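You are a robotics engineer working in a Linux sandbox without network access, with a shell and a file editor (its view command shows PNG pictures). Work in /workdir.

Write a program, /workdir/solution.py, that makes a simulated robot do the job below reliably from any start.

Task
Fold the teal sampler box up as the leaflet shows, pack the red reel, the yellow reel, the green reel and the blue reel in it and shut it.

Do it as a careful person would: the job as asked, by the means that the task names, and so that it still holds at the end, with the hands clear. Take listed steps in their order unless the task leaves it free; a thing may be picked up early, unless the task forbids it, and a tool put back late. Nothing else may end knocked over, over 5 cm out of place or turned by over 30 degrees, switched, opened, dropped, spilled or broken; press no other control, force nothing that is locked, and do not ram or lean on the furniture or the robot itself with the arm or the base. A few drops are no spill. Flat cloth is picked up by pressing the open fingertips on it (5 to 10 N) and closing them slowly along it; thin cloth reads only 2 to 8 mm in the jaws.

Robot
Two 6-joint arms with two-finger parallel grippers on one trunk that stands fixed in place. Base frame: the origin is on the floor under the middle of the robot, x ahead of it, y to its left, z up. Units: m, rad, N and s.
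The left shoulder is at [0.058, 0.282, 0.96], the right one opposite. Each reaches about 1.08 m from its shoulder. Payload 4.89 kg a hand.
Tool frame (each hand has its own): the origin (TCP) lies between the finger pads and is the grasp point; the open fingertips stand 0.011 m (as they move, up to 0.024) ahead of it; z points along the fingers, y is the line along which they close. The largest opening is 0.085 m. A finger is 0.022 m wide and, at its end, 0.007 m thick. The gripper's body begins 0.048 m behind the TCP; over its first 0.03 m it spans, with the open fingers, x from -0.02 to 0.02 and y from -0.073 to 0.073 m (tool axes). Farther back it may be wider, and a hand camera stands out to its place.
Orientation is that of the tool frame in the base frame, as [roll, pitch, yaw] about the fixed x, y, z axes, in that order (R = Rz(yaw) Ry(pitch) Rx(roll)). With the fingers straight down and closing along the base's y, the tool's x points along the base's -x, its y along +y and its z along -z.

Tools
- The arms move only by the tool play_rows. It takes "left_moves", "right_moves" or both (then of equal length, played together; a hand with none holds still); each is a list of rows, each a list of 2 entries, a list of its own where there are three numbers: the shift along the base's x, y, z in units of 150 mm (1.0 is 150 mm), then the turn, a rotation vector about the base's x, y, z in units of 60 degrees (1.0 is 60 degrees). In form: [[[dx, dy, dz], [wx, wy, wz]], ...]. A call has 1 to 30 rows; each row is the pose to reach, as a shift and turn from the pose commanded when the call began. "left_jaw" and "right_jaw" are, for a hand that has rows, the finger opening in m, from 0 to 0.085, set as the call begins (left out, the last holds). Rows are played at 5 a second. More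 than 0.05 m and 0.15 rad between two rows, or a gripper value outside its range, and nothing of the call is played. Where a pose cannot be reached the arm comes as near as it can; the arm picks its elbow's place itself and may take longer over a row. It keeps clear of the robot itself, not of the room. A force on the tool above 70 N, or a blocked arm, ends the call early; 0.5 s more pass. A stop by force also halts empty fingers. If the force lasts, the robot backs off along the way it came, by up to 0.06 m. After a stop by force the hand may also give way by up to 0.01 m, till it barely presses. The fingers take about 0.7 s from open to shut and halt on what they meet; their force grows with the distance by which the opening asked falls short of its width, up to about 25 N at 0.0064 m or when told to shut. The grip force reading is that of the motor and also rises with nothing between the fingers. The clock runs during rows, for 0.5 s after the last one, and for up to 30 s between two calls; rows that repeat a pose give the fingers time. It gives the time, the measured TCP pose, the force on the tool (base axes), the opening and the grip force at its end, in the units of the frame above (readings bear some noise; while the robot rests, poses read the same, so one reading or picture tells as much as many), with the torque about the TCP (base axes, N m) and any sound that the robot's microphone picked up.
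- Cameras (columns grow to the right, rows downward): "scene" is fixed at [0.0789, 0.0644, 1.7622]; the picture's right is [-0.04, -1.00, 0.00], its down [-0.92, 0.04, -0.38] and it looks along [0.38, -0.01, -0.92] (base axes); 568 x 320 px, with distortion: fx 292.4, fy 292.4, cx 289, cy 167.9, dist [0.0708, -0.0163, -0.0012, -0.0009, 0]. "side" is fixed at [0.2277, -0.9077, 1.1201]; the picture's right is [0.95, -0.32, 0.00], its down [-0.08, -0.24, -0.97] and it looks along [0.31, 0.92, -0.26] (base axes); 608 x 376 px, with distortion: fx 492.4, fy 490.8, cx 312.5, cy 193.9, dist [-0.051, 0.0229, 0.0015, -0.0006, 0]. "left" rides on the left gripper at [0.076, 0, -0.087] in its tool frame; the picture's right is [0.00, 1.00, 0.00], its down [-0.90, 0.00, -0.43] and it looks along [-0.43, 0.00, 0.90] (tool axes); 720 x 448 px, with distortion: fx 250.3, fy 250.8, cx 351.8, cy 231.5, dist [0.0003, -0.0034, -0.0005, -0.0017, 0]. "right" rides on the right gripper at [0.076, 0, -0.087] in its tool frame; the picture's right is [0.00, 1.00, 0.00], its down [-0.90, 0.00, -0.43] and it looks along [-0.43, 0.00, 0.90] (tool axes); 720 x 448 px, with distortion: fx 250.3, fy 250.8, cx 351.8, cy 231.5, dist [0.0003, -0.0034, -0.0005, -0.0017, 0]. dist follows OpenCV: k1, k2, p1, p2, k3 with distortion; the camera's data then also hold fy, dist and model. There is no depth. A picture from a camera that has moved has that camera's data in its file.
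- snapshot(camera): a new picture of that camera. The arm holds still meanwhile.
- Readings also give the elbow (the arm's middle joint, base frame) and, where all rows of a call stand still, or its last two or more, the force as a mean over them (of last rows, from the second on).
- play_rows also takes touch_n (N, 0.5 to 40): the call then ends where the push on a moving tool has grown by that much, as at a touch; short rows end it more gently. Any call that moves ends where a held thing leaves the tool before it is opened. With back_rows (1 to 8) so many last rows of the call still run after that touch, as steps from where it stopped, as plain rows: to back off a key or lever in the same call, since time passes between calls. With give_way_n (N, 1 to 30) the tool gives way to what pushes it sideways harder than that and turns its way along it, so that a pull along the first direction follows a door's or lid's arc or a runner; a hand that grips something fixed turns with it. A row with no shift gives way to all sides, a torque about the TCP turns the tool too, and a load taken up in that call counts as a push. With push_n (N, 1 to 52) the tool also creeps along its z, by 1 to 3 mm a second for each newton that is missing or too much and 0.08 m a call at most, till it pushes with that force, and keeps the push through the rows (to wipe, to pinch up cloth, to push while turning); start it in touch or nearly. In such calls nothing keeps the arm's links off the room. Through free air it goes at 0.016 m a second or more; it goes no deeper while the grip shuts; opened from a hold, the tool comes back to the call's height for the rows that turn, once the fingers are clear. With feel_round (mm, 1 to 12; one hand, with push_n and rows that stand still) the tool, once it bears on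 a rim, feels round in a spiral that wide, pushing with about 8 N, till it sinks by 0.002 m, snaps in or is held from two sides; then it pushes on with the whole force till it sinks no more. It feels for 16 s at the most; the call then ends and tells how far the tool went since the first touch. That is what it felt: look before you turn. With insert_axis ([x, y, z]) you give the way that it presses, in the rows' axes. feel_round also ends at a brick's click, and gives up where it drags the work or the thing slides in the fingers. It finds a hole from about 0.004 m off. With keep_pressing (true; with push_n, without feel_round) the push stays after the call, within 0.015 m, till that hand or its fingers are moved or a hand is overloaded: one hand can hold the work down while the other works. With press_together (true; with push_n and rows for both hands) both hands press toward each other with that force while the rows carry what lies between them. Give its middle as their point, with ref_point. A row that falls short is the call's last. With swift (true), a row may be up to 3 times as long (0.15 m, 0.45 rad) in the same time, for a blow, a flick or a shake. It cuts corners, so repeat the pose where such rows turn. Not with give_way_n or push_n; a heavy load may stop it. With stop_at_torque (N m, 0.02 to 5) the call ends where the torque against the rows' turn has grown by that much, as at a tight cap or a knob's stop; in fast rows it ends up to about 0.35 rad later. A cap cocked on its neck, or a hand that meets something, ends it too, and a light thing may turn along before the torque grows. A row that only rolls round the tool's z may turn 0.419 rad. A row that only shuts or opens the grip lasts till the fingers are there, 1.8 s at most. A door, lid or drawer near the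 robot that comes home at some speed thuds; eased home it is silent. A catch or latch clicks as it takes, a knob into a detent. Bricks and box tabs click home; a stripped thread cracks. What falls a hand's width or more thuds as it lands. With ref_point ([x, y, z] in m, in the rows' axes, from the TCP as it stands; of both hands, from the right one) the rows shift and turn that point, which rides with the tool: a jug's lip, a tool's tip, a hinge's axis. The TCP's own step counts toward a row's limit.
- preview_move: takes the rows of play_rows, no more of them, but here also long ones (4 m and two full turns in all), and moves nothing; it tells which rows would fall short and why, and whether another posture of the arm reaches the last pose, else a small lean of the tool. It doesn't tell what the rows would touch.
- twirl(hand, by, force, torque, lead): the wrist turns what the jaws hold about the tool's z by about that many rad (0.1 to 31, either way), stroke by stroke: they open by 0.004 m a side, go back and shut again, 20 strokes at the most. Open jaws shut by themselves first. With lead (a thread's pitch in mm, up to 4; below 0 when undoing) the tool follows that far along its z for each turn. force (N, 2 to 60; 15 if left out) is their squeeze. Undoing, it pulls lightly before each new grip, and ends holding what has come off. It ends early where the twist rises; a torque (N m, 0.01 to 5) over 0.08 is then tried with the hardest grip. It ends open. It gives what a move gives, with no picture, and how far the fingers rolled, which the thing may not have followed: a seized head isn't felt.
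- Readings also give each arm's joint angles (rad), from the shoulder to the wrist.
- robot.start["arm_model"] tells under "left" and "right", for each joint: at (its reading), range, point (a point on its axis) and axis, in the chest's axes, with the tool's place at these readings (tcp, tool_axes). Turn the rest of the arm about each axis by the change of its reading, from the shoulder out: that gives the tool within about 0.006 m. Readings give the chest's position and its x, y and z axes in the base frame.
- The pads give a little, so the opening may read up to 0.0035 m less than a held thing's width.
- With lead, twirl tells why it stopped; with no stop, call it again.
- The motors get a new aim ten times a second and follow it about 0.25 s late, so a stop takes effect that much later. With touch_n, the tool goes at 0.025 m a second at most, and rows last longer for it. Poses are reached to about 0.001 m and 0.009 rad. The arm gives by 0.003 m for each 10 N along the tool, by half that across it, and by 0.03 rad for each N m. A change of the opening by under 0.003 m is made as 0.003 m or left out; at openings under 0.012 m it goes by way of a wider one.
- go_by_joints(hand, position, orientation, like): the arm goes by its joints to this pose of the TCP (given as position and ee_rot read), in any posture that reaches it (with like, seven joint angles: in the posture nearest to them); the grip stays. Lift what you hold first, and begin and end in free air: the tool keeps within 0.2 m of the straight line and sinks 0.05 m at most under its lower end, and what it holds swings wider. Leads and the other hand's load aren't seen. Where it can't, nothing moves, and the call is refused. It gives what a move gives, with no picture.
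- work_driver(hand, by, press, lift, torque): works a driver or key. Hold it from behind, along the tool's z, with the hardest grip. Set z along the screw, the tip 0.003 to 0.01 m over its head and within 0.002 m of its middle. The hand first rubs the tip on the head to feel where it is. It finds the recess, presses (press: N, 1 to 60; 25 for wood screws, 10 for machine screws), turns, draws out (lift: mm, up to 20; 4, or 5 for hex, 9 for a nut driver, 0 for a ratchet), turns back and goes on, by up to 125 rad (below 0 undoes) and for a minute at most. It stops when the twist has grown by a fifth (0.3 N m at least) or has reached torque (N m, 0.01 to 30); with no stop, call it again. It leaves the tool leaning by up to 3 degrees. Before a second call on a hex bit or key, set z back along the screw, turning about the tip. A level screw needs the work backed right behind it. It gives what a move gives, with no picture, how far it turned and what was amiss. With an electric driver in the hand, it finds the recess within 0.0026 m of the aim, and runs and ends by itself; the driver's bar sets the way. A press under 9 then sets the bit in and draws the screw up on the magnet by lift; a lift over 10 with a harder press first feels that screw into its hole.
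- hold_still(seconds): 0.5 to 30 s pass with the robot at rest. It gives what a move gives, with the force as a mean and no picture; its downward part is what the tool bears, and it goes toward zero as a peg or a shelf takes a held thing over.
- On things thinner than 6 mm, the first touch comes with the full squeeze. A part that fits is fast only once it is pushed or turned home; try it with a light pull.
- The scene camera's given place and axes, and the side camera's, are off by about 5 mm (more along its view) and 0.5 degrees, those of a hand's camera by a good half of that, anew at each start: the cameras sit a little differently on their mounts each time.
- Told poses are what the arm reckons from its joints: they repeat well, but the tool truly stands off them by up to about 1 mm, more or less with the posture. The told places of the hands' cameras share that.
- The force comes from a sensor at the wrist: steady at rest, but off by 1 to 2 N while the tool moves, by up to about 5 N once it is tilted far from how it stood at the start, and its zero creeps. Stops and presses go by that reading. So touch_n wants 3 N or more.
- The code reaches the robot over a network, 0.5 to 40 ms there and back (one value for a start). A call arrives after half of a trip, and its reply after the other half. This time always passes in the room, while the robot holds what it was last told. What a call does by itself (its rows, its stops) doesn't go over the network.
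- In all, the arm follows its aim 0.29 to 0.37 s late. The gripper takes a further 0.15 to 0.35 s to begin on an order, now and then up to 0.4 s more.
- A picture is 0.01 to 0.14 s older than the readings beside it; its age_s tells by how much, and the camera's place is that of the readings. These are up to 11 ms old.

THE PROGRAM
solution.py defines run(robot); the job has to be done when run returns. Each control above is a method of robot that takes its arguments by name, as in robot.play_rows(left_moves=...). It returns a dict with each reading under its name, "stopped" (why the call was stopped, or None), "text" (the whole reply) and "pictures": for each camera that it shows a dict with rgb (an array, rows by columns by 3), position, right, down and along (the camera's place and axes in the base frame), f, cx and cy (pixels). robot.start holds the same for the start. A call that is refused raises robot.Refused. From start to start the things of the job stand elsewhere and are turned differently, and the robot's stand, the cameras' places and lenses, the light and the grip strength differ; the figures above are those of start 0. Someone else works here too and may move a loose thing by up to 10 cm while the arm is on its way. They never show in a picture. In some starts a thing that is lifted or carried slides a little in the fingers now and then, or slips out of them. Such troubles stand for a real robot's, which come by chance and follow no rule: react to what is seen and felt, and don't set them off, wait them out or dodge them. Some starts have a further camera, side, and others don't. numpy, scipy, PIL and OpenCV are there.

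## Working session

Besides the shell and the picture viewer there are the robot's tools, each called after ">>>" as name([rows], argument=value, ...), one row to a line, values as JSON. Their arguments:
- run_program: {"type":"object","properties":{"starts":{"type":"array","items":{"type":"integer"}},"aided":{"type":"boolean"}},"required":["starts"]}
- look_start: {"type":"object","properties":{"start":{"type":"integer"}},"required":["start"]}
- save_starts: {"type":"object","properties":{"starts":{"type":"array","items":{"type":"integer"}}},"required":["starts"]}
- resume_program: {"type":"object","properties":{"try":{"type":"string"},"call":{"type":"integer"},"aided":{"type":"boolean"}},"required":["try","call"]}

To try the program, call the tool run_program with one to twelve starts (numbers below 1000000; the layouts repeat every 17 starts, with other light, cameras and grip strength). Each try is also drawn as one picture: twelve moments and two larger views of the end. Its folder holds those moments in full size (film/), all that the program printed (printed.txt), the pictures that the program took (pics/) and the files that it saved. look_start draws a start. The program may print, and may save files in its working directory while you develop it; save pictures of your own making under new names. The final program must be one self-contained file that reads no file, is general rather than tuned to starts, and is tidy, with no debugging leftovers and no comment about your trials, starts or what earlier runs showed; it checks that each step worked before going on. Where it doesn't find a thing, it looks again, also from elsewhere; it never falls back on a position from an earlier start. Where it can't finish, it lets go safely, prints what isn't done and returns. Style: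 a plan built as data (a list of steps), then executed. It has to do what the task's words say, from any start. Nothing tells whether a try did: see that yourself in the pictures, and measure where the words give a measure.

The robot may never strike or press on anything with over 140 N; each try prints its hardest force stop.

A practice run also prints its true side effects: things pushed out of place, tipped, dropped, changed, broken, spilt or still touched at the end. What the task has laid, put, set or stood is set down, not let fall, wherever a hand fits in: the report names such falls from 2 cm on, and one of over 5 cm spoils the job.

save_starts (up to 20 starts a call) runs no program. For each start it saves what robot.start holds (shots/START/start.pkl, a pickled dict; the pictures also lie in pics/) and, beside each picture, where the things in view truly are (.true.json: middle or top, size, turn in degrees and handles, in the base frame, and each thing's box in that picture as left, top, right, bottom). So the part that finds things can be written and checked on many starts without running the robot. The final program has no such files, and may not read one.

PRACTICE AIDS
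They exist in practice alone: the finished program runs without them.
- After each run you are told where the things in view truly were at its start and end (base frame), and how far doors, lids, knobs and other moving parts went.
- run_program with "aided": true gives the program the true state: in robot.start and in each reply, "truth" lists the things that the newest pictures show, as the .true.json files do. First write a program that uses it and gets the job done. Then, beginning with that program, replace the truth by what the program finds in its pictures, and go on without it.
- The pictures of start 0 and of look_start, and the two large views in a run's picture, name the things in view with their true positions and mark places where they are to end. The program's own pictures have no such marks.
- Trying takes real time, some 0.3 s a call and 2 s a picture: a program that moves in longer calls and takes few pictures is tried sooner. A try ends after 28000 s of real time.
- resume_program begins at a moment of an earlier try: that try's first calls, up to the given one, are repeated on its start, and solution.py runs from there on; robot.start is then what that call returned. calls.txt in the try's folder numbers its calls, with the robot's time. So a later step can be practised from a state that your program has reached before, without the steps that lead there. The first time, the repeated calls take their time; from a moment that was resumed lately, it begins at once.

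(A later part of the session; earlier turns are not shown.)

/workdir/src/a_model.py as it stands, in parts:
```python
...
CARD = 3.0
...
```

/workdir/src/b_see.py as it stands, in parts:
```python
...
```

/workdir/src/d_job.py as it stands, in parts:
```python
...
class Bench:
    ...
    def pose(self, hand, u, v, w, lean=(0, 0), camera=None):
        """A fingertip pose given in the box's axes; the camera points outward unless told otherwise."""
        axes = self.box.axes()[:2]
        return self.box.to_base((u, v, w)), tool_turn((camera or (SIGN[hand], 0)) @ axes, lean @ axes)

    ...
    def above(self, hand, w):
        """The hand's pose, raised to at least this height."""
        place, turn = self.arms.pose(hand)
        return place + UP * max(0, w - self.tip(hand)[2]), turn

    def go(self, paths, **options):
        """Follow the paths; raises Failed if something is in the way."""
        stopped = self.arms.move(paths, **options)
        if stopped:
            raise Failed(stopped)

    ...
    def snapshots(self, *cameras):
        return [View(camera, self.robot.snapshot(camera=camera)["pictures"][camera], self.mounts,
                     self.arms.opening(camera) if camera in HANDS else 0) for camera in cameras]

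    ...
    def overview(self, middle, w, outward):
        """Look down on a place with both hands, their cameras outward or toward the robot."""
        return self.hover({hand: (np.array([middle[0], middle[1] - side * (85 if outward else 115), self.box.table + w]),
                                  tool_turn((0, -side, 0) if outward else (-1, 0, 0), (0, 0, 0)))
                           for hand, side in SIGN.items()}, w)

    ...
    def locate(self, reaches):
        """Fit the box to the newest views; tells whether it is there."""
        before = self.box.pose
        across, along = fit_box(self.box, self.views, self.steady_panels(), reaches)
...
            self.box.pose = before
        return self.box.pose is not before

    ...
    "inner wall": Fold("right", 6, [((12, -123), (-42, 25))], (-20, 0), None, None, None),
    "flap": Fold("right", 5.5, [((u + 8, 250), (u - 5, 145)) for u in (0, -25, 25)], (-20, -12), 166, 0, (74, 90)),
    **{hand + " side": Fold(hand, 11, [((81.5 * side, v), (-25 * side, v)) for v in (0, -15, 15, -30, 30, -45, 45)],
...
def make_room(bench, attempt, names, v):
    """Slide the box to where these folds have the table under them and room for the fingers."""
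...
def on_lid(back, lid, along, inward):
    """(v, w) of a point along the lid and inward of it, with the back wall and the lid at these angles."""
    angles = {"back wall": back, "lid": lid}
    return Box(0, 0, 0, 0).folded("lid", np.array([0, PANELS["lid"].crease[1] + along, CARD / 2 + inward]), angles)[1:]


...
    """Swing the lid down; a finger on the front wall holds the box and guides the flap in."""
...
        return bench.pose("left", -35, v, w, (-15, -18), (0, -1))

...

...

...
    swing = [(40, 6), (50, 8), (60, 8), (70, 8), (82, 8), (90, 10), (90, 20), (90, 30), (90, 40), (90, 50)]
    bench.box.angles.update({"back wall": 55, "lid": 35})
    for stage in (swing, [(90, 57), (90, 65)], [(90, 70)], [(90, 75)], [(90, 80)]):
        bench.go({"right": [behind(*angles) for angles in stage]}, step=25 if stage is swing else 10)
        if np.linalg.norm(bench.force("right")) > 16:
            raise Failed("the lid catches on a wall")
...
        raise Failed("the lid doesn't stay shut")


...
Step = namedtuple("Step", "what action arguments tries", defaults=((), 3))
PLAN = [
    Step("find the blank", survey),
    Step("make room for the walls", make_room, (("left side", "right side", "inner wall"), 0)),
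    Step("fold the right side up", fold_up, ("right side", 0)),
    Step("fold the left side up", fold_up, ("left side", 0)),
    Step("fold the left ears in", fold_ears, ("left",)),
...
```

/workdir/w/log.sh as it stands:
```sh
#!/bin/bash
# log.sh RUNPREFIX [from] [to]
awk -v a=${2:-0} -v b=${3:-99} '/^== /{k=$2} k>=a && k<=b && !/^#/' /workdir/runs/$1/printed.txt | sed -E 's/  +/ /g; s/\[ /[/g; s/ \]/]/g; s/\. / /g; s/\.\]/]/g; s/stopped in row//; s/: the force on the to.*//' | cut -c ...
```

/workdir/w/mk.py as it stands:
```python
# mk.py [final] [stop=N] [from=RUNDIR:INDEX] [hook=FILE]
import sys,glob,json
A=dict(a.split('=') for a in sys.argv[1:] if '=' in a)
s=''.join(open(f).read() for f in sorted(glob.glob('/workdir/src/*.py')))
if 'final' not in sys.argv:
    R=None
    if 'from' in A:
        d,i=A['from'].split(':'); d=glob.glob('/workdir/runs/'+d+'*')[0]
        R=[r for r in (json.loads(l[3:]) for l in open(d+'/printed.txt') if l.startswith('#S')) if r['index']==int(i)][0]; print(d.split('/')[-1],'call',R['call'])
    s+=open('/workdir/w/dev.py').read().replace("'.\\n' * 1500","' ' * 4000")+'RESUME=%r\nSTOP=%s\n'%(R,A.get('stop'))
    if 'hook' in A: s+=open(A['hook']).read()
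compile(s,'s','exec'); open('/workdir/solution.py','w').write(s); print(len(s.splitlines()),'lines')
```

```bash
cd /workdir && grep -v '>>' runs/027_start0/printed.txt | cut -c1-220 | grep -v '^left\|^right\|^chest'; for r in 022 023 024; do echo $r; tail -14 runs/${r}_start0/printed.txt | cut -c1-150; done
```

```text
1 snap side bw=90.2 fw=89.4 iw=98.4 l=80.2 lf=96.1 lfe=89.6 llw=95 rbe=89.7 rlw=90 rs=89.7 wt=80.6 box [0.39, -0.145, 0.746] -88 t0
2 push r [ 34.7 -20.   59.4] F[-0.3  0.   2.7] l=84.6 lf=94.1
3 off r [ 34.7 -19.8  65.7] F[-0.7 -0.1  0.7] bw=87.4 l=83.6 lf=92.5
4 push r [ 34.9 -19.7  56.1] F[-0.5 -0.9  2.2] l=89.9 lf=88.9
5 off r [ 34.7 -20.7  66. ] F[-0.3 -0.6  0.6] bw=86.4 l=84.7 lf=91.2
6 push r [ 34.8 -20.3  52.7] F[ 0.1 -0.7  2.5] bw=87.1 l=91.7 lf=87.7
7 off r [ 34.7 -20.   65.4] F[ 0.  -0.1  0.5] 
8 push r [ 34.8 -20.1  49.4] F[-0.3 -0.5  1.2] l=93.5 lf=86.2
9 off r [ 34.8 -20.   65.7] F[ 0.2 -0.2 -0.6] 
10 push r [ 34.6 -20.1  47.8] F[-0.7 -0.6  1.9] l=94.6 lf=85
11 off r [ 34.9 -20.   65.3] F[-0.1 -0.3  0.4] 
12 push r [ 34.6 -19.9  46.3] F[-0.6 -1.9  4.5] l=95.4 lf=84.2
13 off r [ 34.9 -20.   65.6] F[-0.3 -0.3  0.1] 
time_s: 283.1
{'wt': 80.6, 'lfe': 89.6, 'l': 95.4, 'fw': 89.4, 'iw': 98.4, 'rlw': 90.0, 'lf': 84.2, 'rs': 89.7, 'rbe': 89.4, 'ls': 89.8, 'llw': 94.5}
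{'wt': 80.6, 'lfe': 89.6, 'l': 95.4, 'fw': 89.4, 'iw': 98.4, 'rlw': 90.0, 'lf': 84.2, 'rs': 89.7, 'rbe': 89.4, 'ls': 89.8, 'llw': 94.5}
{'wt': 80.6, 'lfe': 89.6, 'l': 95.4, 'fw': 89.4, 'iw': 98.4, 'rlw': 90.0, 'lf': 84.2, 'rs': 89.7, 'rbe': 89.4, 'ls': 89.8, 'llw': 94.5}
022
6 push (90, 30) r [ 14.9  30.2 141.2] F[1.1 1.7 0.8] l=29.1
7 push (90, 40) r [ 15.1  14.8 130.6] F[0.7 2.3 1.2] l=39.1
8 push (90, 50) r [ 15.2   1.3 117.8] F[0.3 1.1 1.5] l=49
9 push (90, 57) r [ 14.7  -6.4 107.1] F[0.  2.3 2.4] l=55.9 box [0.385, -0.123, 0.746] -89 t0
11 push 65 r [ 15.3 -14.6  94. ] F[0.  0.5 2.9] l=63.3 ls=89.7 box [0.382, -0.126, 0.746] -90 t0
12 push 70 r [ 15.1 -17.3  85. ] F[1.2 0.5 1.9] l=68.3 rs=89.7
13 push 75 r [ 14.8 -21.   76.4] F[0.8 0.2 2. ] l=73.4 box [0.381, -0.126, 0.746] -90 t0
14 push 80 r [ 14.6 -22.9  66.9] F[0.2 1.4 2. ] l=78.8
15 push 85 r [ 14.7 -25.   58. ] F[-0.3  0.   2. ] l=83.9 box [0.38, -0.126, 0.746] -90 t0
16 push 90 r [ 14.6 -25.   48.5] F[-1.3 -0.7  1.9] l=89.3
17 push 92 r [ 14.7 -25.1  44.4] F[-0.2 -0.2  2.4] l=91.9
18 off r [ 15.1 -25.1 119.7] F[-0.2 -0.7  1.4] bw=77.1 l=60.7 lbe=88.6 box [0.348, -0.126, 0.746] -89 t0
19 snap side 
20 snap right 
023
23 push 65 r [ 15.2 -14.2  93.3] F[0.4 0.3 1.8] l=62.9 ls=90.1 box [0.38, -0.127, 0.746] -91 t0
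24 push 75 r [ 15.6 -21.5  75.2] F[0.4 1.1 1.9] l=73.6 llw=93.2 box [0.379, -0.128, 0.746] -91 t0
25 push 85 r [ 15.2 -24.   58.2] F[-0.6  0.1  4.5] l=83.5 lf=49.6
26 push 90 r [ 14.9 -24.6  50.9] F[ 1.4  0.6 11.5] l=87.5 lf=11.6
27 push 93 r [ 15.3 -23.4  47.6] F[ 1.   1.1 16.4] iw=94.3 l=91.2 lf=-35.7 wt=84.7 box [0.379, -0.127, 0.746] -91 t0
[-1.1  3.3 12.2] [3.25, 1.17, 12.15]
[-0.9  3.9 10.9] [3.88, 0.97, 10.88]
[-0.6  3.9 10.3] [3.89, 0.69, 10.3]
28 off r [ 15.4 -24.8  48. ] F[0.5 0.4 3.1] l=92.7 lf=-28.3 box [0.377, -0.128, 0.746] -91 t0
29 off r [ 15.5 -25.   51.4] F[ 0.  -0.1  0.7] l=91 lf=-9.3
30 off r [ 15.4 -24.6  59.3] F[0.2 0.1 1.5] l=87
31 off r [ 15.4 -24.5  78.9] F[-0.   0.   0.1] l=77.6
32 off r [ 15.3 -24.6 118.8] F[ 0.1 -0.   0.1] l=64 lbe=89
33 snap side 
024
21 push 80 r [ 35.2 -18.1  65.1] F[0.7 0.8 2.5] l=80.5 lf=105.2 box [0.385, -0.124, 0.747] -89 t0
22 snap side 
24 push 85 r [ 35.1 -19.3  56.3] F[-1.1 -0.9  2.3] bw=88.7 fw=89.4 l=87.3 lf=96.8 rbe=89.5 box [0.376, -0.125, 0.746] -90 t0
25 push 90 r [ 35.1 -20.8  48. ] F[-0.  -0.6  2.2] bw=90 l=92.1
26 push 93 r [ 35.2 -19.1  46.2] F[-0.2 -0.9 13. ] bw=88.4 l=94.6 lf=96
[-0.3 -0.7 13. ] [-0.68, 0.25, 12.97]
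[-0.3 -0.6 12.9] [-0.6, 0.29, 12.94]
[-0.3 -0.6 12.9] [-0.58, 0.3, 12.88]
27 off r [ 35.2 -19.2  47.2] F[-0.5 -0.1  1.4] lf=96.7
28 off r [ 35.3 -19.   51. ] F[-0.6 -0.4  0.6] l=91.9
29 off r [ 35.3 -19.2  59.4] F[-0.5 -0.3  1.7] bw=86.7 l=87.4
30 off r [ 35.4 -19.4  78.9] F[-0.5 -0.2  0.2] l=76.8
31 off r [ 35.5 -19.3 119.4] F[-0.3 -0.3 -0. ] l=62.6 box [0.375, -0.125, 0.746] -91 t0
32 snap side 
```

```bash
cd /workdir && python3 - <<'E'
s=open('src/d_job.py').read()
def rep(a,b,n=1):
    global s
    assert s.count(a)>=1,a
    s=s.replace(a,b)
rep("166, 0, (74, 90))","128, 0, (55, 74))")
rep("if agreement < 0.4 or angle < 89:","if agreement < 0.6 or not 88 < angle < 96:")
rep("if across < 35 or along < 15:","if across < 22 or along < 15:")
open('src/d_job.py','w').write(s)
E
cat > w/h1.py <<'E'
del PLAN[12:17]
def shut_lid(bench, attempt):
    def guide(v, w):
        return bench.pose("left", -35, v, w, (-15, -22), (0, -1))
    def finger(v, w):
        return bench.pose("right", 35, v, w, (15, 5))
    def behind(back, lid):
        if back + lid <= 90:
            return finger(*on_lid(back, lid, 135, -CARD / 2) + (8, -27))
        return finger(*on_lid(back, lid, 100, -CARD / 2) + (8, 0))
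    bench.go({"left": [guide(-71, 125), guide(-71, 80), guide(-71, 54)],
              "right": [bench.above("right", 210), finger(250, 210), finger(250, 85)]}, step=45)
    bench.go({"left": [guide(-71, 42)]}, step=3)
    swing = [(40, 6), (50, 8), (60, 8), (70, 8), (82, 8), (90, 10), (90, 20), (90, 30), (90, 40), (90, 48)]
    bench.go({"right": [behind(*a) for a in swing]}, step=25)
    for b in range(51, 82, 3):
        bench.go({"right": [behind(90, b)]})
        if b in (51, 60, 69): bench.snapshots("left", "side")
    bench.go({"left": [guide(-72, 50), guide(-85, 55), guide(-100, 90)]}, step=15)
    bench.go({"right": [behind(90, 85), finger(-20, 49), finger(-20, 47)]}, step=5, rest=2)
    bench.go({"right": [finger(-20, 70)]}, step=10)
    bench.go({"right": [finger(-20, 70)]}, rest=10)
    angle, agreement = lid_angle(bench.box, bench.overview(bench.box.pose[:2] + (50, 0), 170, False))
PLAN[12]=Step("shut", shut_lid)
def HOOK(b, index):
    if index == 10:
        make_room(b, 0, ('flap',), 130)
E
python3 w/mk.py from=029_start0:10 hook=w/h1.py
```

```text
029_start0 call 115
1214 lines
```

>>> resume_program(try="029_start0", call=115, aided=true)

```text
start 0: the program ran to its end; ended at 319 s after 60 calls; force stops 0; side effects: none; picture: runs/031_start0/film.png
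truly, at the start (base frame, m): teal sampler box middle [0.426, -0.114, 0.746], turned -88.0 degrees; red reel middle [0.243, -0.002, 0.761], turned 136.0 degrees; teal sampler box inside top [0.428, -0.114, 0.748], turned -88.0 degrees; yellow reel middle [0.314, 0.057, 0.761], turned -95.0 degrees; green reel middle [0.459, 0.056, 0.761], turned -83.0 degrees; blue reel middle [0.562, 0.034, 0.761], turned -47.0 degrees; show tray leaflet middle [0.803, 0.375, 0.884], turned -90.0 degrees; side rail middle [0.668, 0.26, 0.753], turned -90.0 degrees; side rail middle [0.62, 0.26, 0.753], turned -90.0 degrees; corner post middle [0.57, 0.285, 0.768], turned -90.0 degrees; corner post middle [0.57, 0.235, 0.768], turned -90.0 degrees; corner post middle [0.57, 0.335, 0.768], turned -90.0 degrees; light switch rocker middle [0.886, -0.25, 1.143], turned to 7.0 degrees (shut -7.0, open 7.0); corner post middle [0.57, 0.185, 0.768], turned -90.0 degrees; teal sampler box right lid wing middle [0.615, -0.203, 0.746], turned to 0.0 degrees (shut 90.0, open 0.0); end board middle [0.515, 0.11, 0.765], turned 0.0 degrees
truly, at the end (base frame, m): teal sampler box middle [0.398, -0.15, 0.746], turned -106.0 degrees; red reel middle [0.243, -0.002, 0.761], turned 136.0 degrees; teal sampler box inside top [0.399, -0.15, 0.748], turned -106.0 degrees; yellow reel middle [0.314, 0.057, 0.761], turned -95.0 degrees; green reel middle [0.459, 0.056, 0.761], turned -83.0 degrees; blue reel middle [0.562, 0.034, 0.761], turned -47.0 degrees; teal sampler box lid flap middle [0.462, -0.168, 0.929], turned to 14.4 degrees (shut 90.0, open 0.0); teal sampler box right lid wing middle [0.444, -0.243, 0.847], turned to 89.5 degrees (shut 90.0, open 0.0); teal sampler box left lid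 wing middle [0.486, -0.096, 0.847], turned to 94.3 degrees (shut 90.0, open 0.0); teal sampler box lid middle [0.482, -0.174, 0.847], turned to 49.5 degrees (shut 90.0, open 0.0); teal sampler box right back ear middle [0.449, -0.223, 0.769], turned to 86.2 degrees (shut 90.0, open 0.0); teal sampler box left side middle [0.42, -0.071, 0.769], turned to 88.9 degrees (shut 90.0, open 0.0); teal sampler box right side middle [0.375, -0.228, 0.769], turned to 88.9 degrees (shut 90.0, open 0.0); teal sampler box back wall middle [0.48, -0.173, 0.764], turned to 51.3 degrees (shut 90.0, open 0.0); teal sampler box left back ear middle [0.48, -0.114, 0.769], turned to 86.1 degrees (shut 90.0, open 0.0); teal sampler box wall top middle [0.332, -0.131, 0.792], turned to 79.1 degrees (shut 90.0, open 0.0)
truly, parts that move: light switch rocker turns from -7 (shut) to 7 (open) degrees: 7 at the start, 7 to 7 on the way, 7 at the end; teal sampler box right lid wing turns from 90 (shut) to 0 (open) degrees: 0 at the start, 0 to 94.8 on the way, 89.5 at the end; teal sampler box left back ear turns from 90 (shut) to 0 (open) degrees: 85.5 at the start, 85.5 to 89 on the way, 86.1 at the end; teal sampler box left lid wing turns from 90 (shut) to 0 (open) degrees: 95.2 at the start, 94.3 to 95.2 on the way, 94.3 at the end; teal sampler box right back ear turns from 90 (shut) to 0 (open) degrees: 86 at the start, 86 to 90.1 on the way, 86.2 at the end; teal sampler box back wall turns from 90 (shut) to 0 (open) degrees: -0.1 at the start, -0.2 to 90.5 on the way, 51.3 at the end; teal sampler box lid turns from 90 (shut) to 0 (open) degrees: 0.1 at the start, -0.1 to 89 on the way, 49.5 at the end; teal sampler box left side turns from 90 (shut) to 0 (open) degrees: 88.7 at the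 start, 88.7 to 88.9 on the way, 88.9 at the end
                                                                                                                                                                                                                                                                                                                                                                                                                                                                                                                                                                                                                                                                                                                                                                                                                                                                                                                                                                                                                                                                                                                                                                                                                                                                                                                                                                                                                                                                                                                                                                                                                                                                                                                                                                                                                                                                                                                                                                                                                                                                                                                                                                                                                                                                                                                                                                                                                                               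                                                                                                                                          DONE 318.9
```

```bash
cd /workdir; bash w/log.sh 031_start0 | grep -v 'reels\|hover\|make_room\|set_down'
```

```text
== 10 crease the flap call 116 t 228.0
 fit 121 70 97 [397.9 -136 2.8] 744.8 true at [-0.1 -1.9] -0.2
 fit 126 70 97 [393.9 -136.8 2.8] 744.8 true at [0.1 -1.9] -0.2
 128 touch:554 r[-17.1 295.4 0] F[-0.4 0.1 0.9] l[-29.6 145.1 11.3] F[0.6 -1.5 -0.2]  14 (right hand): the force on the t
 129 hold_down:533 l[-29.5 145 6.7] F[-2.9 -4.2 25.6] 
 130 pry:774 r[-16.6 289.7 1.7] F[-0.9 8.4 -0.2] lf=2.5 
 131 pry:774 r[-16.5 289.3 1.7] F[-0.7 10.6 0.2] 
 132 pry:779 r[-16.4 276.4 27.8] F[1.7 9 6.2] lf=49.3 
 133 pry:781 r[-16.7 294.6 3.6] F[0.4 2 1.8] lf=17.6 
 134 fold_up:808 r[-16.8 239.5 24.3] F[-1.1 3.1 0.3] lf=125.0 
 135 fold_up:811 r[-16.7 265.5 43.4] F[-0.1 -0.5 -0.2] lf=62.3 
 fit 138 36 73 [394.6 -137.8 3] 744.8 true at [-0.9 -2.6] -0.0
 angle {'flap': 67} 0.84
== 11 fold the back wall up call 138 t 265.3
 139 raise_back:927 l[-14.7 10.2 12] F[0.1 -0.7 0.1] r[77 196 15.8] F[-0.6 0.4 0.5] o50.4 
 140 hold_down:533 l[-15.1 9.2 6.8] F[-3.5 -2 23.8] 
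 141 grip:558 r[76.3 196.2 15.9] F[-1.7 -0.8 0.2] o2.7 rlw=89.5 
 142 raise_back:933 r[77 54.7 125.4] F[1.6 3.7 10.8] o2.7 bw=84.0 l=7.0 lbe=89.0 rbe=89.0 
 143 raise_back:934 r[77.4 118.7 113.6] F[2.1 -2.3 -3.3] o3.2 bw=46.8 l=18.2 lbe=85.7 rbe=86.2 
 144 grip:558 r[77.4 119.7 115.2] F[1.5 1.6 -0.4] o39.9 bw=33.2 l=7.4 
 145 raise_back:938 r[76.9 75 161] F[1 2.3 0.2] o39.9 
 fit 148 34 40 [392.7 -138.5 2.5] 744.8 true at [-1.6 -1.6] -0.5
== 12 shut call 148 t 286.6
 149 shut_lid:1198 l[-34.8 -70.6 53.8] F[0.3 -1.3 -0.6] r[35.1 249.9 84.9] F[-1 -0.1 -0.1] 
 150 shut_lid:1200 l[-34.6 -70.5 49.4] F[-3 -1.2 15.7] 
 151 shut_lid:1202 r[35.5 5.8 114.8] F[-2 0.6 1] l=46.1 rbe=90.0 
 152 shut_lid:1204 r[35.3 2.8 111.2] F[-0.2 0.8 0.6] l=49.0 
 155 shut_lid:1204 r[35.4 -0.8 106.5] F[-0.3 0.4 0.8] l=52.5 
 156 shut_lid:1204 r[35.1 -3.8 102.5] F[-0.6 0.5 0.8] l=55.5 
 157 shut_lid:1204 r[35.1 -5.7 99.1] F[0 3.4 4.1] l=57.5 
 160 shut_lid:1204 r[34.8 -6.6 97] F[-0.5 6 8.1] l=58.6 lf=58.1 
 161 shut_lid:1204 r[36 -7.7 93.6] F[0.5 10.1 10.3] box=(391,-139,746,-89,0) l=63.7 lf=49.2 
 162 shut_lid:1204 r[36.6 -9 89.3] F[3.5 10.9 12.5] box=(391,-140,746,-91,0) l=70.5 lf=37.1 rbe=89.0 
 165 shut_lid:1204 r[35.3 -15.2 80.1] F[0.1 0.2 1.3] box=(400,-146,747,-99,0) l=74.5 lf=24.2 
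 166 shut_lid:1204 r[35.7 -16.1 75.2] F[1.1 1.2 4.5] box=(403,-146,748,-100,1) l=76.0 lf=22.8 
 167 shut_lid:1204 r[35.9 -17.4 70.7] F[1.2 1.1 3.8] box=(406,-145,752,-102,4) bw=90.4 l=78.7 lf=13.0 
 168 shut_lid:1204 r[36 -18.8 65] F[-1.4 1 3.1] l=82.3 lf=-2.9 rbe=90.0 
 169 shut_lid:1206 l[-35.3 -99.6 89.7] F[0.7 -1 -0.8] box=(405,-150,746,-103,0) l=81.2 lf=16.3 
 170 shut_lid:1207 r[35.7 -19.7 52.4] F[0.2 -3.8 17.1] l=89.0 lf=-13.7 llw=94.3 
 171 shut_lid:1208 r[35.6 -20.7 69.9] F[-1.1 0.3 -0.3] bw=88.9 l=79.8 lf=10.5 
 172 shut_lid:1209 r[35.6 -20.7 69.9] F[-1.3 0.1 -0.2] 
 lid 88.5 0.18 
 DONE 318.9
```

```bash
cd /workdir && ls && ls w && wc -l src/*
```

```text
d_job.py written. python3 w/mk.py [final] [stop=N] [from=RUNPREFIX:STEPINDEX] [hook=file] builds solution.py (dev hooks w/dev.py log to printed.txt; '#S' state lines, '#A' angle data)
Table: right edge y=-.30+D, front x=.21+D (layout 14 D=(0,-5)).
pics
runs
shots
solution.py
src
start0
w
a.png
b.png
c.png
cam.py
dev.py
e1.py
e10.py
e11.py
e12.py
e13.py
e14.py
e2.py
e20.py
e3.py
e4.py
e5.py
e6.py
e7.py
e8.py
e9.py
fits.pkl
h1.py
lay.py
lib0.py
lib1.py
lib2.py
log.sh
m1.png
m2.png
mk.py
mont.py
rect.py
show.py
t1.py
t2.py
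t3.py
t4.py
t5.py
t6.py
t7.py
util.py
  207 src/a_model.py
  199 src/b_see.py
  103 src/c_arms.py
  613 src/d_job.py
 1122 total
```

```bash
cd /workdir && cat src/a_model.py src/b_see.py
```

```text
"""Fold the teal sampler box, pack the four reels in it and shut it.

Lengths are in mm and angles in degrees, except where they go to the robot.
The box has its own axes: u across it toward the robot's right, v toward the
lid and w up from the table, with the origin under the middle of its floor.
"""
from collections import namedtuple

import cv2
import numpy as np
from scipy import ndimage
from scipy.optimize import least_squares
from scipy.spatial.transform import Rotation

HANDS = ("left", "right")
SIGN = {"left": -1, "right": 1}
OTHER = {"left": "right", "right": "left"}
COLOURS = ("red", "yellow", "green", "blue")
UP = np.array([0.0, 0.0, 1.0])


class Failed(Exception):
    """A step could not be done."""


def unit(vector):
    return np.asarray(vector, float) / np.linalg.norm(vector)


def cos_sin(degrees):
    return np.cos(np.radians(degrees)), np.sin(np.radians(degrees))


def at_height(points, height):
    points = np.asarray(points, float)
    return np.concatenate([points, np.full(points.shape[:-1] + (1,), height)], -1)


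# ---------------------------------------------------------------- the things

CARD = 3.0
WALL = 45.3
REEL_RADIUS, REEL_HEIGHT = 22.0, 32.0


class Panel:
    """A panel of the flat blank: its crease, the way out from it, and the edges that can show."""

    def __init__(self, parent, crease, out, length, *cuts):
        self.parent, self.length = parent, length
        self.crease, self.out = np.array(crease, float), np.array(out, float)
        self.cuts = [np.array(cut, float) for cut in cuts]
        self.outline = np.concatenate(self.cuts)


def make_panels():
    def both_ends(*cut):
        return cut, [(-u, v) for u, v in cut[::-1]]

    def all_round(*cut):
        return list(cut) + both_ends(*cut)[1]

    panels = {
        "floor": Panel(None, (0, 0), (0, 1), 0, all_round((83.2, 71.5), (83.2, -73.2))),
        "front wall": Panel("floor", (0, -71.5), (0, -1), WALL, *both_ends((82, -71.5), (82, -116.8))),
        "wall top": Panel("front wall", (0, -116.8), (0, -1), 6.2, all_round((79, -123), (79, -115.8))),
        "inner wall": Panel("wall top", (0, -123), (0, -1), 42.8, all_round(
            (78.5, -123), (75.5, -165.8), (60, -165.8), (60, -168.8), (29, -168.8), (29, -165.8))),
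        "back wall": Panel("floor", (0, 71.5), (0, 1), WALL, *both_ends((81, 71.5), (81, 116.8))),
        "lid": Panel("back wall", (0, 116.8), (0, 1), 133.2, [(77, 116.8)], [(77, 250)], [(-77, 250)], [(-77, 116.8)]),
        "flap": Panel("lid", (0, 250), (0, 1), 36, all_round((71.6, 250), (60, 285.7))),
    }
    for hand, s in SIGN.items():
        def mirrored(*cut):
            return [(s * u, v) for u, v in cut]

        side = hand + " side"
        panels[side] = Panel("floor", (s * 81.5, 0), (s, 0), 45, mirrored((81.5, -68.5)),
                             mirrored((126.3, -68.5), (126.3, 68.5)), mirrored((81.5, 68.5)))
        panels[hand + " front ear"] = Panel(side, (s * 104, -68.5), (0, -1), 57, mirrored(
            (124.5, -68.5), (124.5, -107), (114, -126.6), (84, -126.6)), mirrored((84, -68.5)))
        panels[hand + " back ear"] = Panel(side, (s * 104, 68.5), (0, 1), 51, mirrored(
            (124.5, 68.5), (124.5, 101), (114, 120), (84, 120)), mirrored((84, 68.5)))
        panels[hand + " wing"] = Panel("lid", (s * 77, 196), (s, 0), 36.5, mirrored(
            (77, 122.5), (90, 127.7), (102, 140), (113.6, 162.5), (113.6, 228.5), (77, 242)))
    return panels


PANELS = make_panels()


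class Box:
    """Where the box lies and how far each of its creases is folded."""

    def __init__(self, x, y, heading, table):
        self.pose = np.array([x, y, heading], float)
        self.table = table
        self.facing = 1 if cos_sin(heading)[0] > 0 else -1
        self.angles = dict.fromkeys(PANELS, 0.0)

    def axes(self, pose=None):
        c, s = cos_sin((self.pose if pose is None else pose)[2])
        return np.array([[self.facing * s, -self.facing * c, 0], [c, s, 0], [0, 0, 1]])

    def to_base(self, points, pose=None):
        x, y, _ = self.pose if pose is None else pose
        return np.asarray(points, float) @ self.axes(pose) + (x, y, self.table)

    def from_base(self, points):
        return (np.asarray(points, float) - (*self.pose[:2], self.table)) @ self.axes().T

    def folded(self, name, points, angles=None):
        """Where points of a panel, given as on the flat blank, are once it is folded."""
        angles = {**self.angles, **(angles or {})}
        while PANELS[name].parent:
            panel = PANELS[name]
            if angles[name]:
                pivot = at_height(panel.crease, CARD / 2)
                axis = np.cross(at_height(panel.out, 0), UP)
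                turn = Rotation.from_rotvec(axis * np.radians(angles[name])).as_matrix()
                points = (points - pivot) @ turn.T + pivot
            name = panel.parent
        return points


# -------------------------------------------------------------------- seeing

class View:
    """A picture with its camera, a hand's own fingers blacked out.

    A mount is the shift and turn of a camera from its told place, in its own axes.
    """

    def __init__(self, camera, picture, mounts, opening=0):
        self.camera, self.mounts = camera, mounts
        self.place = 1000 * np.array(picture["position"], float)
        self.axes = np.array([picture[k] for k in ("right", "down", "along")], float)
        self.focal = np.array([picture["f"], picture.get("fy", picture["f"])])
        self.centre = np.array([picture["cx"], picture["cy"]])
        self.dist = (list(picture.get("dist", ())) + [0] * 5)[:5]
        self.rgb = cv2.GaussianBlur(np.asarray(picture["rgb"], np.float32), (0, 0), 0.6)
        if camera in HANDS:
            rows, columns = np.indices(self.rgb.shape[:2])
            aside = np.abs(columns - self.centre[0]) / self.focal[0] - opening / 240
            below = (rows - self.centre[1]) / self.focal[1]
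            hidden = (below > 0.06) & (aside < 0.12) | (below > 0.13 + 0.62 * np.maximum(aside, 0))
            self.rgb[hidden & ((aside > -0.04) | (below > 0.45))] = 0

    def project(self, points, mount=None):
        mount = self.mounts.get(self.camera, np.zeros(6)) if mount is None else mount
        turn = Rotation.from_rotvec(np.radians(mount[3:])).as_matrix()
        local = ((np.asarray(points) - self.place) @ self.axes.T - mount[:3]) @ turn
        depth = np.maximum(local[..., 2], 1.0)
        x, y = np.clip(local[..., 0] / depth, -2, 2), np.clip(local[..., 1] / depth, -2, 2)
        k1, k2, p1, p2, k3 = self.dist
        r2 = np.minimum(x * x + y * y, 3.5)
        scale = 1 + r2 * (k1 + r2 * (k2 + r2 * k3))
        bent = np.stack([x * scale + 2 * p1 * x * y + p2 * (r2 + 2 * x * x),
                         y * scale + 2 * p2 * x * y + p1 * (r2 + 2 * y * y)], -1)
        return bent * self.focal + self.centre

    def at_pixels(self, pixels):
        """The colours at a two-dimensional array of pixels; black outside the picture."""
        return cv2.remap(self.rgb, pixels.astype(np.float32), None, cv2.INTER_LINEAR)

    def at_points(self, points):
        return self.at_pixels(self.project(points))


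def tealness(rgb):
    """From 0 to 1: how much a colour is that of the card's face."""
    r, g, b = np.moveaxis(rgb, -1, 0)
    lead = (np.minimum(g, 1.25 * b) - r) / (np.maximum(g, b) + 8)
    return np.clip((lead - 0.1) / 0.25, 0, 1) * (b < 1.45 * g)


def grid(low, high, step):
    """Points that cover a rectangle, indexed by x and then y."""
    xs, ys = (np.arange(a, b, step) for a, b in zip(low, high))
    return np.stack(np.meshgrid(xs, ys, indexing="ij"), -1).astype(float)


def search_box(views, heights, headings=range(0, 360, 4), angles=None):
    """The best match of the box's shape, folded by these angles, with the teal in the views: (score, box)."""
    step, reach = 6, 44
    cells = grid((0, -800), (1200, 800), step)
    middle = np.array([0, 59, 0])
    outlines = [Box(0, 0, 0, 0).folded(name, at_height(panel.outline, CARD), angles) for name, panel in PANELS.items()]
    rise = np.median(np.concatenate(outlines)[:, 2])
    shapes = []
    for heading in headings:
        axes = Box(0, 0, heading, 0).axes()
        shape = np.zeros((2 * reach + 1,) * 2, np.uint8)
        for outline in outlines:
            corners = ((outline - middle) @ axes)[:, 1::-1] / step + reach
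            cv2.fillPoly(shape, [np.round(corners * 16).astype(np.int32)], 1, shift=4)
        rim = cv2.dilate(shape, np.ones((9, 9), np.uint8)) - shape
        shapes.append((heading, axes, (shape.astype(np.float32) - rim) / np.float32(shape.sum())))
    best = (-1, None)
    for height in heights:
        seen = [tealness(view.at_points(at_height(cells, height + rise))) for view in views]
        teal = ((np.max(seen, 0) + np.mean(seen, 0)) / 2).astype(np.float32)
        for heading, axes, shape in shapes:
            _, score, _, (j, i) = cv2.minMaxLoc(cv2.matchTemplate(teal, shape, cv2.TM_CCORR))
            if score > best[0]:
                best = (score, Box(*(cells[i + reach, j + reach] - (middle @ axes)[:2]), heading, height))
    return best


def cut_points(name, spacing=4):
    """Points along a panel's cut edges on the flat blank, and the way out of the panel at each."""
    panel, points, outward = PANELS[name], [], []
    for cut in panel.cuts:
        for a, b in zip(cut, cut[1:]):
            length = np.linalg.norm(b - a)
            way = (b - a) / length
            normal = np.array([way[1], -way[0]])
            normal *= np.sign(normal @ (a - panel.outline.mean(0)))
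            for distance in np.arange(3, length - 2.9, spacing):
                points.append(a + way * distance)
                outward.append(normal)
    return np.reshape(points, (-1, 2)), np.reshape(outward, (-1, 2))


CUTS = {name: cut_points(name) for name in PANELS}


def face_edges(box, view, names, angles=None):
    """The edges of those faces of the panels which the view sees.

    Gives points in the box's axes, their pixels, the way out across the edge in the
    picture, and how many pixels a millimetre of the face spans that way.
    """
    parts = []
    for name in names:
        middle, out = at_height(CUTS[name][0], CARD / 2), at_height(CUTS[name][1], 0)
        parts.append(box.folded(name, np.stack([middle, middle + UP, middle + out, middle + np.cross(out, UP)]), angles))
    middle, *neighbours = np.concatenate(parts, 1)
    upward, outward, lengthwise = neighbours - middle
    points = middle + upward * CARD / 2 * np.sign(np.sum((box.from_base(view.place) - middle) * upward, 1))[:, None]
    pixels, beyond, along = view.project(box.to_base([points, points + outward, points + lengthwise]))
    normal = (along - pixels)[:, ::-1] * (1, -1) / (np.linalg.norm(along - pixels, axis=1)[:, None] + 1e-9)
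    spread = np.sum(normal * (beyond - pixels), 1)
    return points, pixels, normal * np.sign(spread)[:, None], np.abs(spread)


def match_edges(box, view, names, reach):
    """Pair points on the panels' edges with the pixels, within reach mm, where the teal ends."""
    points, pixels, normal, spread = face_edges(box, view, names)
    span = np.maximum(2.5, reach * spread)
    offsets = np.arange(-np.ceil(span.max()) - 3, np.ceil(span.max()) + 3.1, 0.5)
    colours = view.at_pixels(pixels[:, None] + offsets[:, None] * normal[:, None])
    teal, lead = tealness(colours), colours @ np.array([-1, 0.5, 0.5])
    drop = lead[:, 2:-6] - lead[:, 6:-2]
    offsets = offsets[4:-4]
    likely = ((teal[:, :-8] > 0.6) & (teal[:, 8:] < 0.4) & (colours[:, 8:].max(-1) > 30)
              & (np.abs(offsets) <= span[:, None]))
    best = np.clip(np.argmax(drop * likely, 1), 1, len(offsets) - 2)
    each = np.arange(len(points))
    before, peak, after = (drop[each, best + k] for k in (-1, 0, 1))
    found = offsets[best] + 0.25 * np.clip((after - before) / np.maximum(2 * peak - before - after, 1e-3), -2, 2)
    good = likely[each, best] & (peak > 6) & (spread > 0.15)
    return points[good], (pixels + found[:, None] * normal)[good], normal[good]


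def fit_box(box, views, names, reaches=(6, 2.5, 1), mounts=False, table=False):
    """Move the box, and if asked the cameras' mounts and the table's height, onto the edges seen.

    Gives how many edge points agree with the result across u and across v.
    """
    known = views[0].mounts
    for reach in reaches:
        matches = [match_edges(box, view, names, reach) for view in views]
        start = np.concatenate([box.pose, [0]] + [known[hand] for hand in HANDS if mounts])

        def misses(x):
            lift = UP * x[3] * table
            trial = dict(zip(HANDS, x[4:].reshape(-1, 6)))
            return np.concatenate([
                np.sum((view.project(box.to_base(points, x[:3]) + lift, trial.get(view.camera)) - pixels) * normal, 1)
                for view, (points, pixels, normal) in zip(views, matches)])

        def cost(x):
            width = max(0.5, reach / 3)
            miss = misses(x)
            soft = np.sign(miss) * width * np.sqrt(np.log1p((miss / width) ** 2))
            return np.concatenate([soft, 0.05 * (x - start)[:4], (x[4:].reshape(-1, 2, 3) / [[3], [0.3]]).ravel()])

        x = start + least_squares(lambda change: cost(start + change), 0 * start, method="lm", max_nfev=300).x
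        agreeing = np.abs(misses(x)) < 1
        box.pose, box.table = x[:3], box.table + x[3] * table
        known.update(zip(HANDS, x[4:].reshape(-1, 6)))
    shifted = [np.abs(misses(np.concatenate([x[:2] + axis[:2], x[2:3], [0], x[4:]]))
                      - misses(np.concatenate([x[:3], [0], x[4:]]))) for axis in box.axes()[:2]]
    return np.sum(agreeing & (shifted[0] > shifted[1])), np.sum(agreeing & (shifted[0] <= shifted[1]))


def best_angles(box, views, names, candidates):
    """Of these sets of angles, the one at which the panels' edges best match those in the views."""
    scores, counts = 0, 15
    for view in views:
        _, pixels, normal, spread = map(np.stack, zip(*(face_edges(box, view, names, angles) for angles in candidates)))
        inside, outside = view.at_pixels(pixels - 1.6 * normal), view.at_pixels(pixels + 1.6 * normal)
        seen = (inside.max(-1) > 0) & (outside.max(-1) > 0)
        change = np.log((outside + 10) / (inside + 10))
        browner = np.clip((change[..., 0] - change[..., 2]) / 0.6, 0, 1)
        contrast = np.minimum(np.abs(change).max(-1) / 0.4, 1)
        scores += np.sum(seen * tealness(inside) * (3 * browner + contrast) / 4 * np.minimum(0.5 + 2 * spread, 1), 1)
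        counts += seen.sum(1)
    global SC; SC = scores / counts
    return candidates[np.argmax(scores / counts)]


def lid_angle(box, views):
    """The lid's angle at which two views agree best about its print, and how well, up to 1."""
    face = at_height(grid((-68, 128), (68, 240), 1.5), 0)
    best = (0, 0)
    for angle in np.arange(60, 100, 0.5):
        points = box.to_base(box.folded("lid", face, {"back wall": 89, "lid": angle}))
        shades = [view.at_points(points).sum(-1) for view in views]
        seen = ndimage.minimum_filter(np.minimum(*shades), 9) > 0
        if seen.mean() > 0.3:
            details = [(shade - ndimage.uniform_filter(shade, 9))[seen] for shade in shades]
            best = max(best, (np.corrcoef(details)[0, 1], angle))
    return best[::-1]


def find_border(views, box, heading):
    """The line where all views see the table's wood end, that way from the blank: (way out, distance along it)."""
    middle = box.to_base((0, 59, 0))[:2]
    distances = np.arange(40, 400, 2.0)
    best = (0.15, np.array(cos_sin(heading)), distances[-1])
    for turn in np.arange(-4.5, 4.6, 0.75):
        way = np.array(cos_sin(heading + turn))
        cells = middle + distances[:, None, None] * way + np.arange(-220, 221, 5)[:, None] * way[::-1] * (1, -1)
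        scores, weights = 0, 0.5
        for view in views:
            colours = view.at_points(at_height(cells, box.table))
            plain = ndimage.minimum_filter1d((colours.max(-1) > 0) & (tealness(colours) < 0.1), 9, axis=0)
            inside, outside = np.roll(colours, 1, 0) + 12, np.roll(colours, -1, 0) + 12
            wood = np.roll((colours[..., 0] > 1.15 * colours[..., 2]) & (colours[..., 0] > 45), 3, 0)
            contrast = np.minimum(np.abs(np.log(outside / inside)).max(-1) / 0.15, 1) ** 2
            share = ndimage.maximum_filter1d(np.sum(plain * wood * contrast, 1) / (plain.sum(1) + 5), 3)
            weight = np.minimum(plain.sum(1) / 30, 1)
            scores, weights = scores + weight * np.sqrt(share), weights + weight
        scores = ndimage.gaussian_filter1d(scores / weights, 1)[4:-4] ** 2
        if scores.max() > best[0]:
            best = (scores.max(), way, distances[4 + np.argmax(scores)])
    return best[1], best[2] + middle @ best[1]


def thread_colours(rgb):
    """Which pixels have the colour of each reel's thread."""
    r, g, b = np.moveaxis(rgb + 4, -1, 0)
    return {"red": (g < 0.42 * r) & (b < 0.45 * r) & (r > 25),
            "yellow": (b < 0.34 * r) & (g > 0.58 * r) & (g < 0.97 * r) & (r > 45),
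            "green": (g > 1.02 * r) & (b < 0.66 * g) & (r > 0.3 * g) & (g > 22),
            "blue": (b > 1.45 * g) & (b > 1.7 * r) & (b > 25)}


def ring(inner, outer, step):
    count = int(outer / step) + 1
    radius = np.hypot(*np.mgrid[-count:count + 1, -count:count + 1]) * step
    inside = ((radius >= inner) & (radius <= outer)).astype(np.float32)
    return inside / inside.sum()


def find_reel_tops(views, height, low, high):
    """Places between low and high where a plain wooden disc with a dark hole lies at this height."""
    step = 1.0
    cells = grid(low, high, step)
    total, weights = 0, 1e-9
    for view in views:
        colours = view.at_points(at_height(cells, height))
        shade = colours.min(-1)
        face = cv2.filter2D(shade, -1, ring(8, 18, step)) + 5
        rough = np.sqrt(np.maximum(cv2.filter2D((shade + 5) ** 2, -1, ring(8, 18, step)) - face ** 2, 0))
        score = np.clip((face - cv2.filter2D(shade + 5, -1, ring(0, 3.2, step)) - 1.5 * rough) / face, 0, 1)
        seen = cv2.filter2D(np.float32(colours.max(-1) > 40), -1, ring(8, 18, step)) > 0.97
        drop = view.place[2] - height
        weight = seen * (drop / (np.sum((cells - view.place[:2]) ** 2, -1) + drop ** 2)) ** 2
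        total, weights = total + weight * score, weights + weight
    score = total / weights
    tops = []
    for i, j in np.argwhere((score == ndimage.maximum_filter(score, 31)) & (score > 0.2)):
        near = np.s_[max(i - 3, 0):i + 4, max(j - 3, 0):j + 4]
        weight = np.maximum(score[near] - 0.6 * score[i, j], 0)
        tops.append(np.sum(cells[near] * weight[..., None], (0, 1)) / weight.sum())
    return tops


def thread_shares(views, place, height):
    """For a reel whose top is at this height, the share of its visible side that has each colour."""
    shares, weights = dict.fromkeys(COLOURS, 0.0), 0.5
    for view in views:
        toward = view.place - (*place, height)
        slant = np.hypot(*toward[:2]) / np.linalg.norm(toward)
        around = np.arctan2(toward[1], toward[0]) + np.linspace(-0.7, 0.7, 9)
        rim = place + (REEL_RADIUS - 2) * np.stack([np.cos(around), np.sin(around)], -1)
        colours = view.at_points(np.stack([at_height(rim, height - depth) for depth in range(12, 27, 2)]))
        if slant > 0.22 and colours.max(-1).min() > 0:
            weight = slant * REEL_HEIGHT * view.focal[0] / np.linalg.norm(toward)
            weights += weight
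            for colour, match in thread_colours(colours).items():
                shares[colour] += weight * match.mean()
    return {colour: share / weights for colour, share in shares.items()}
```

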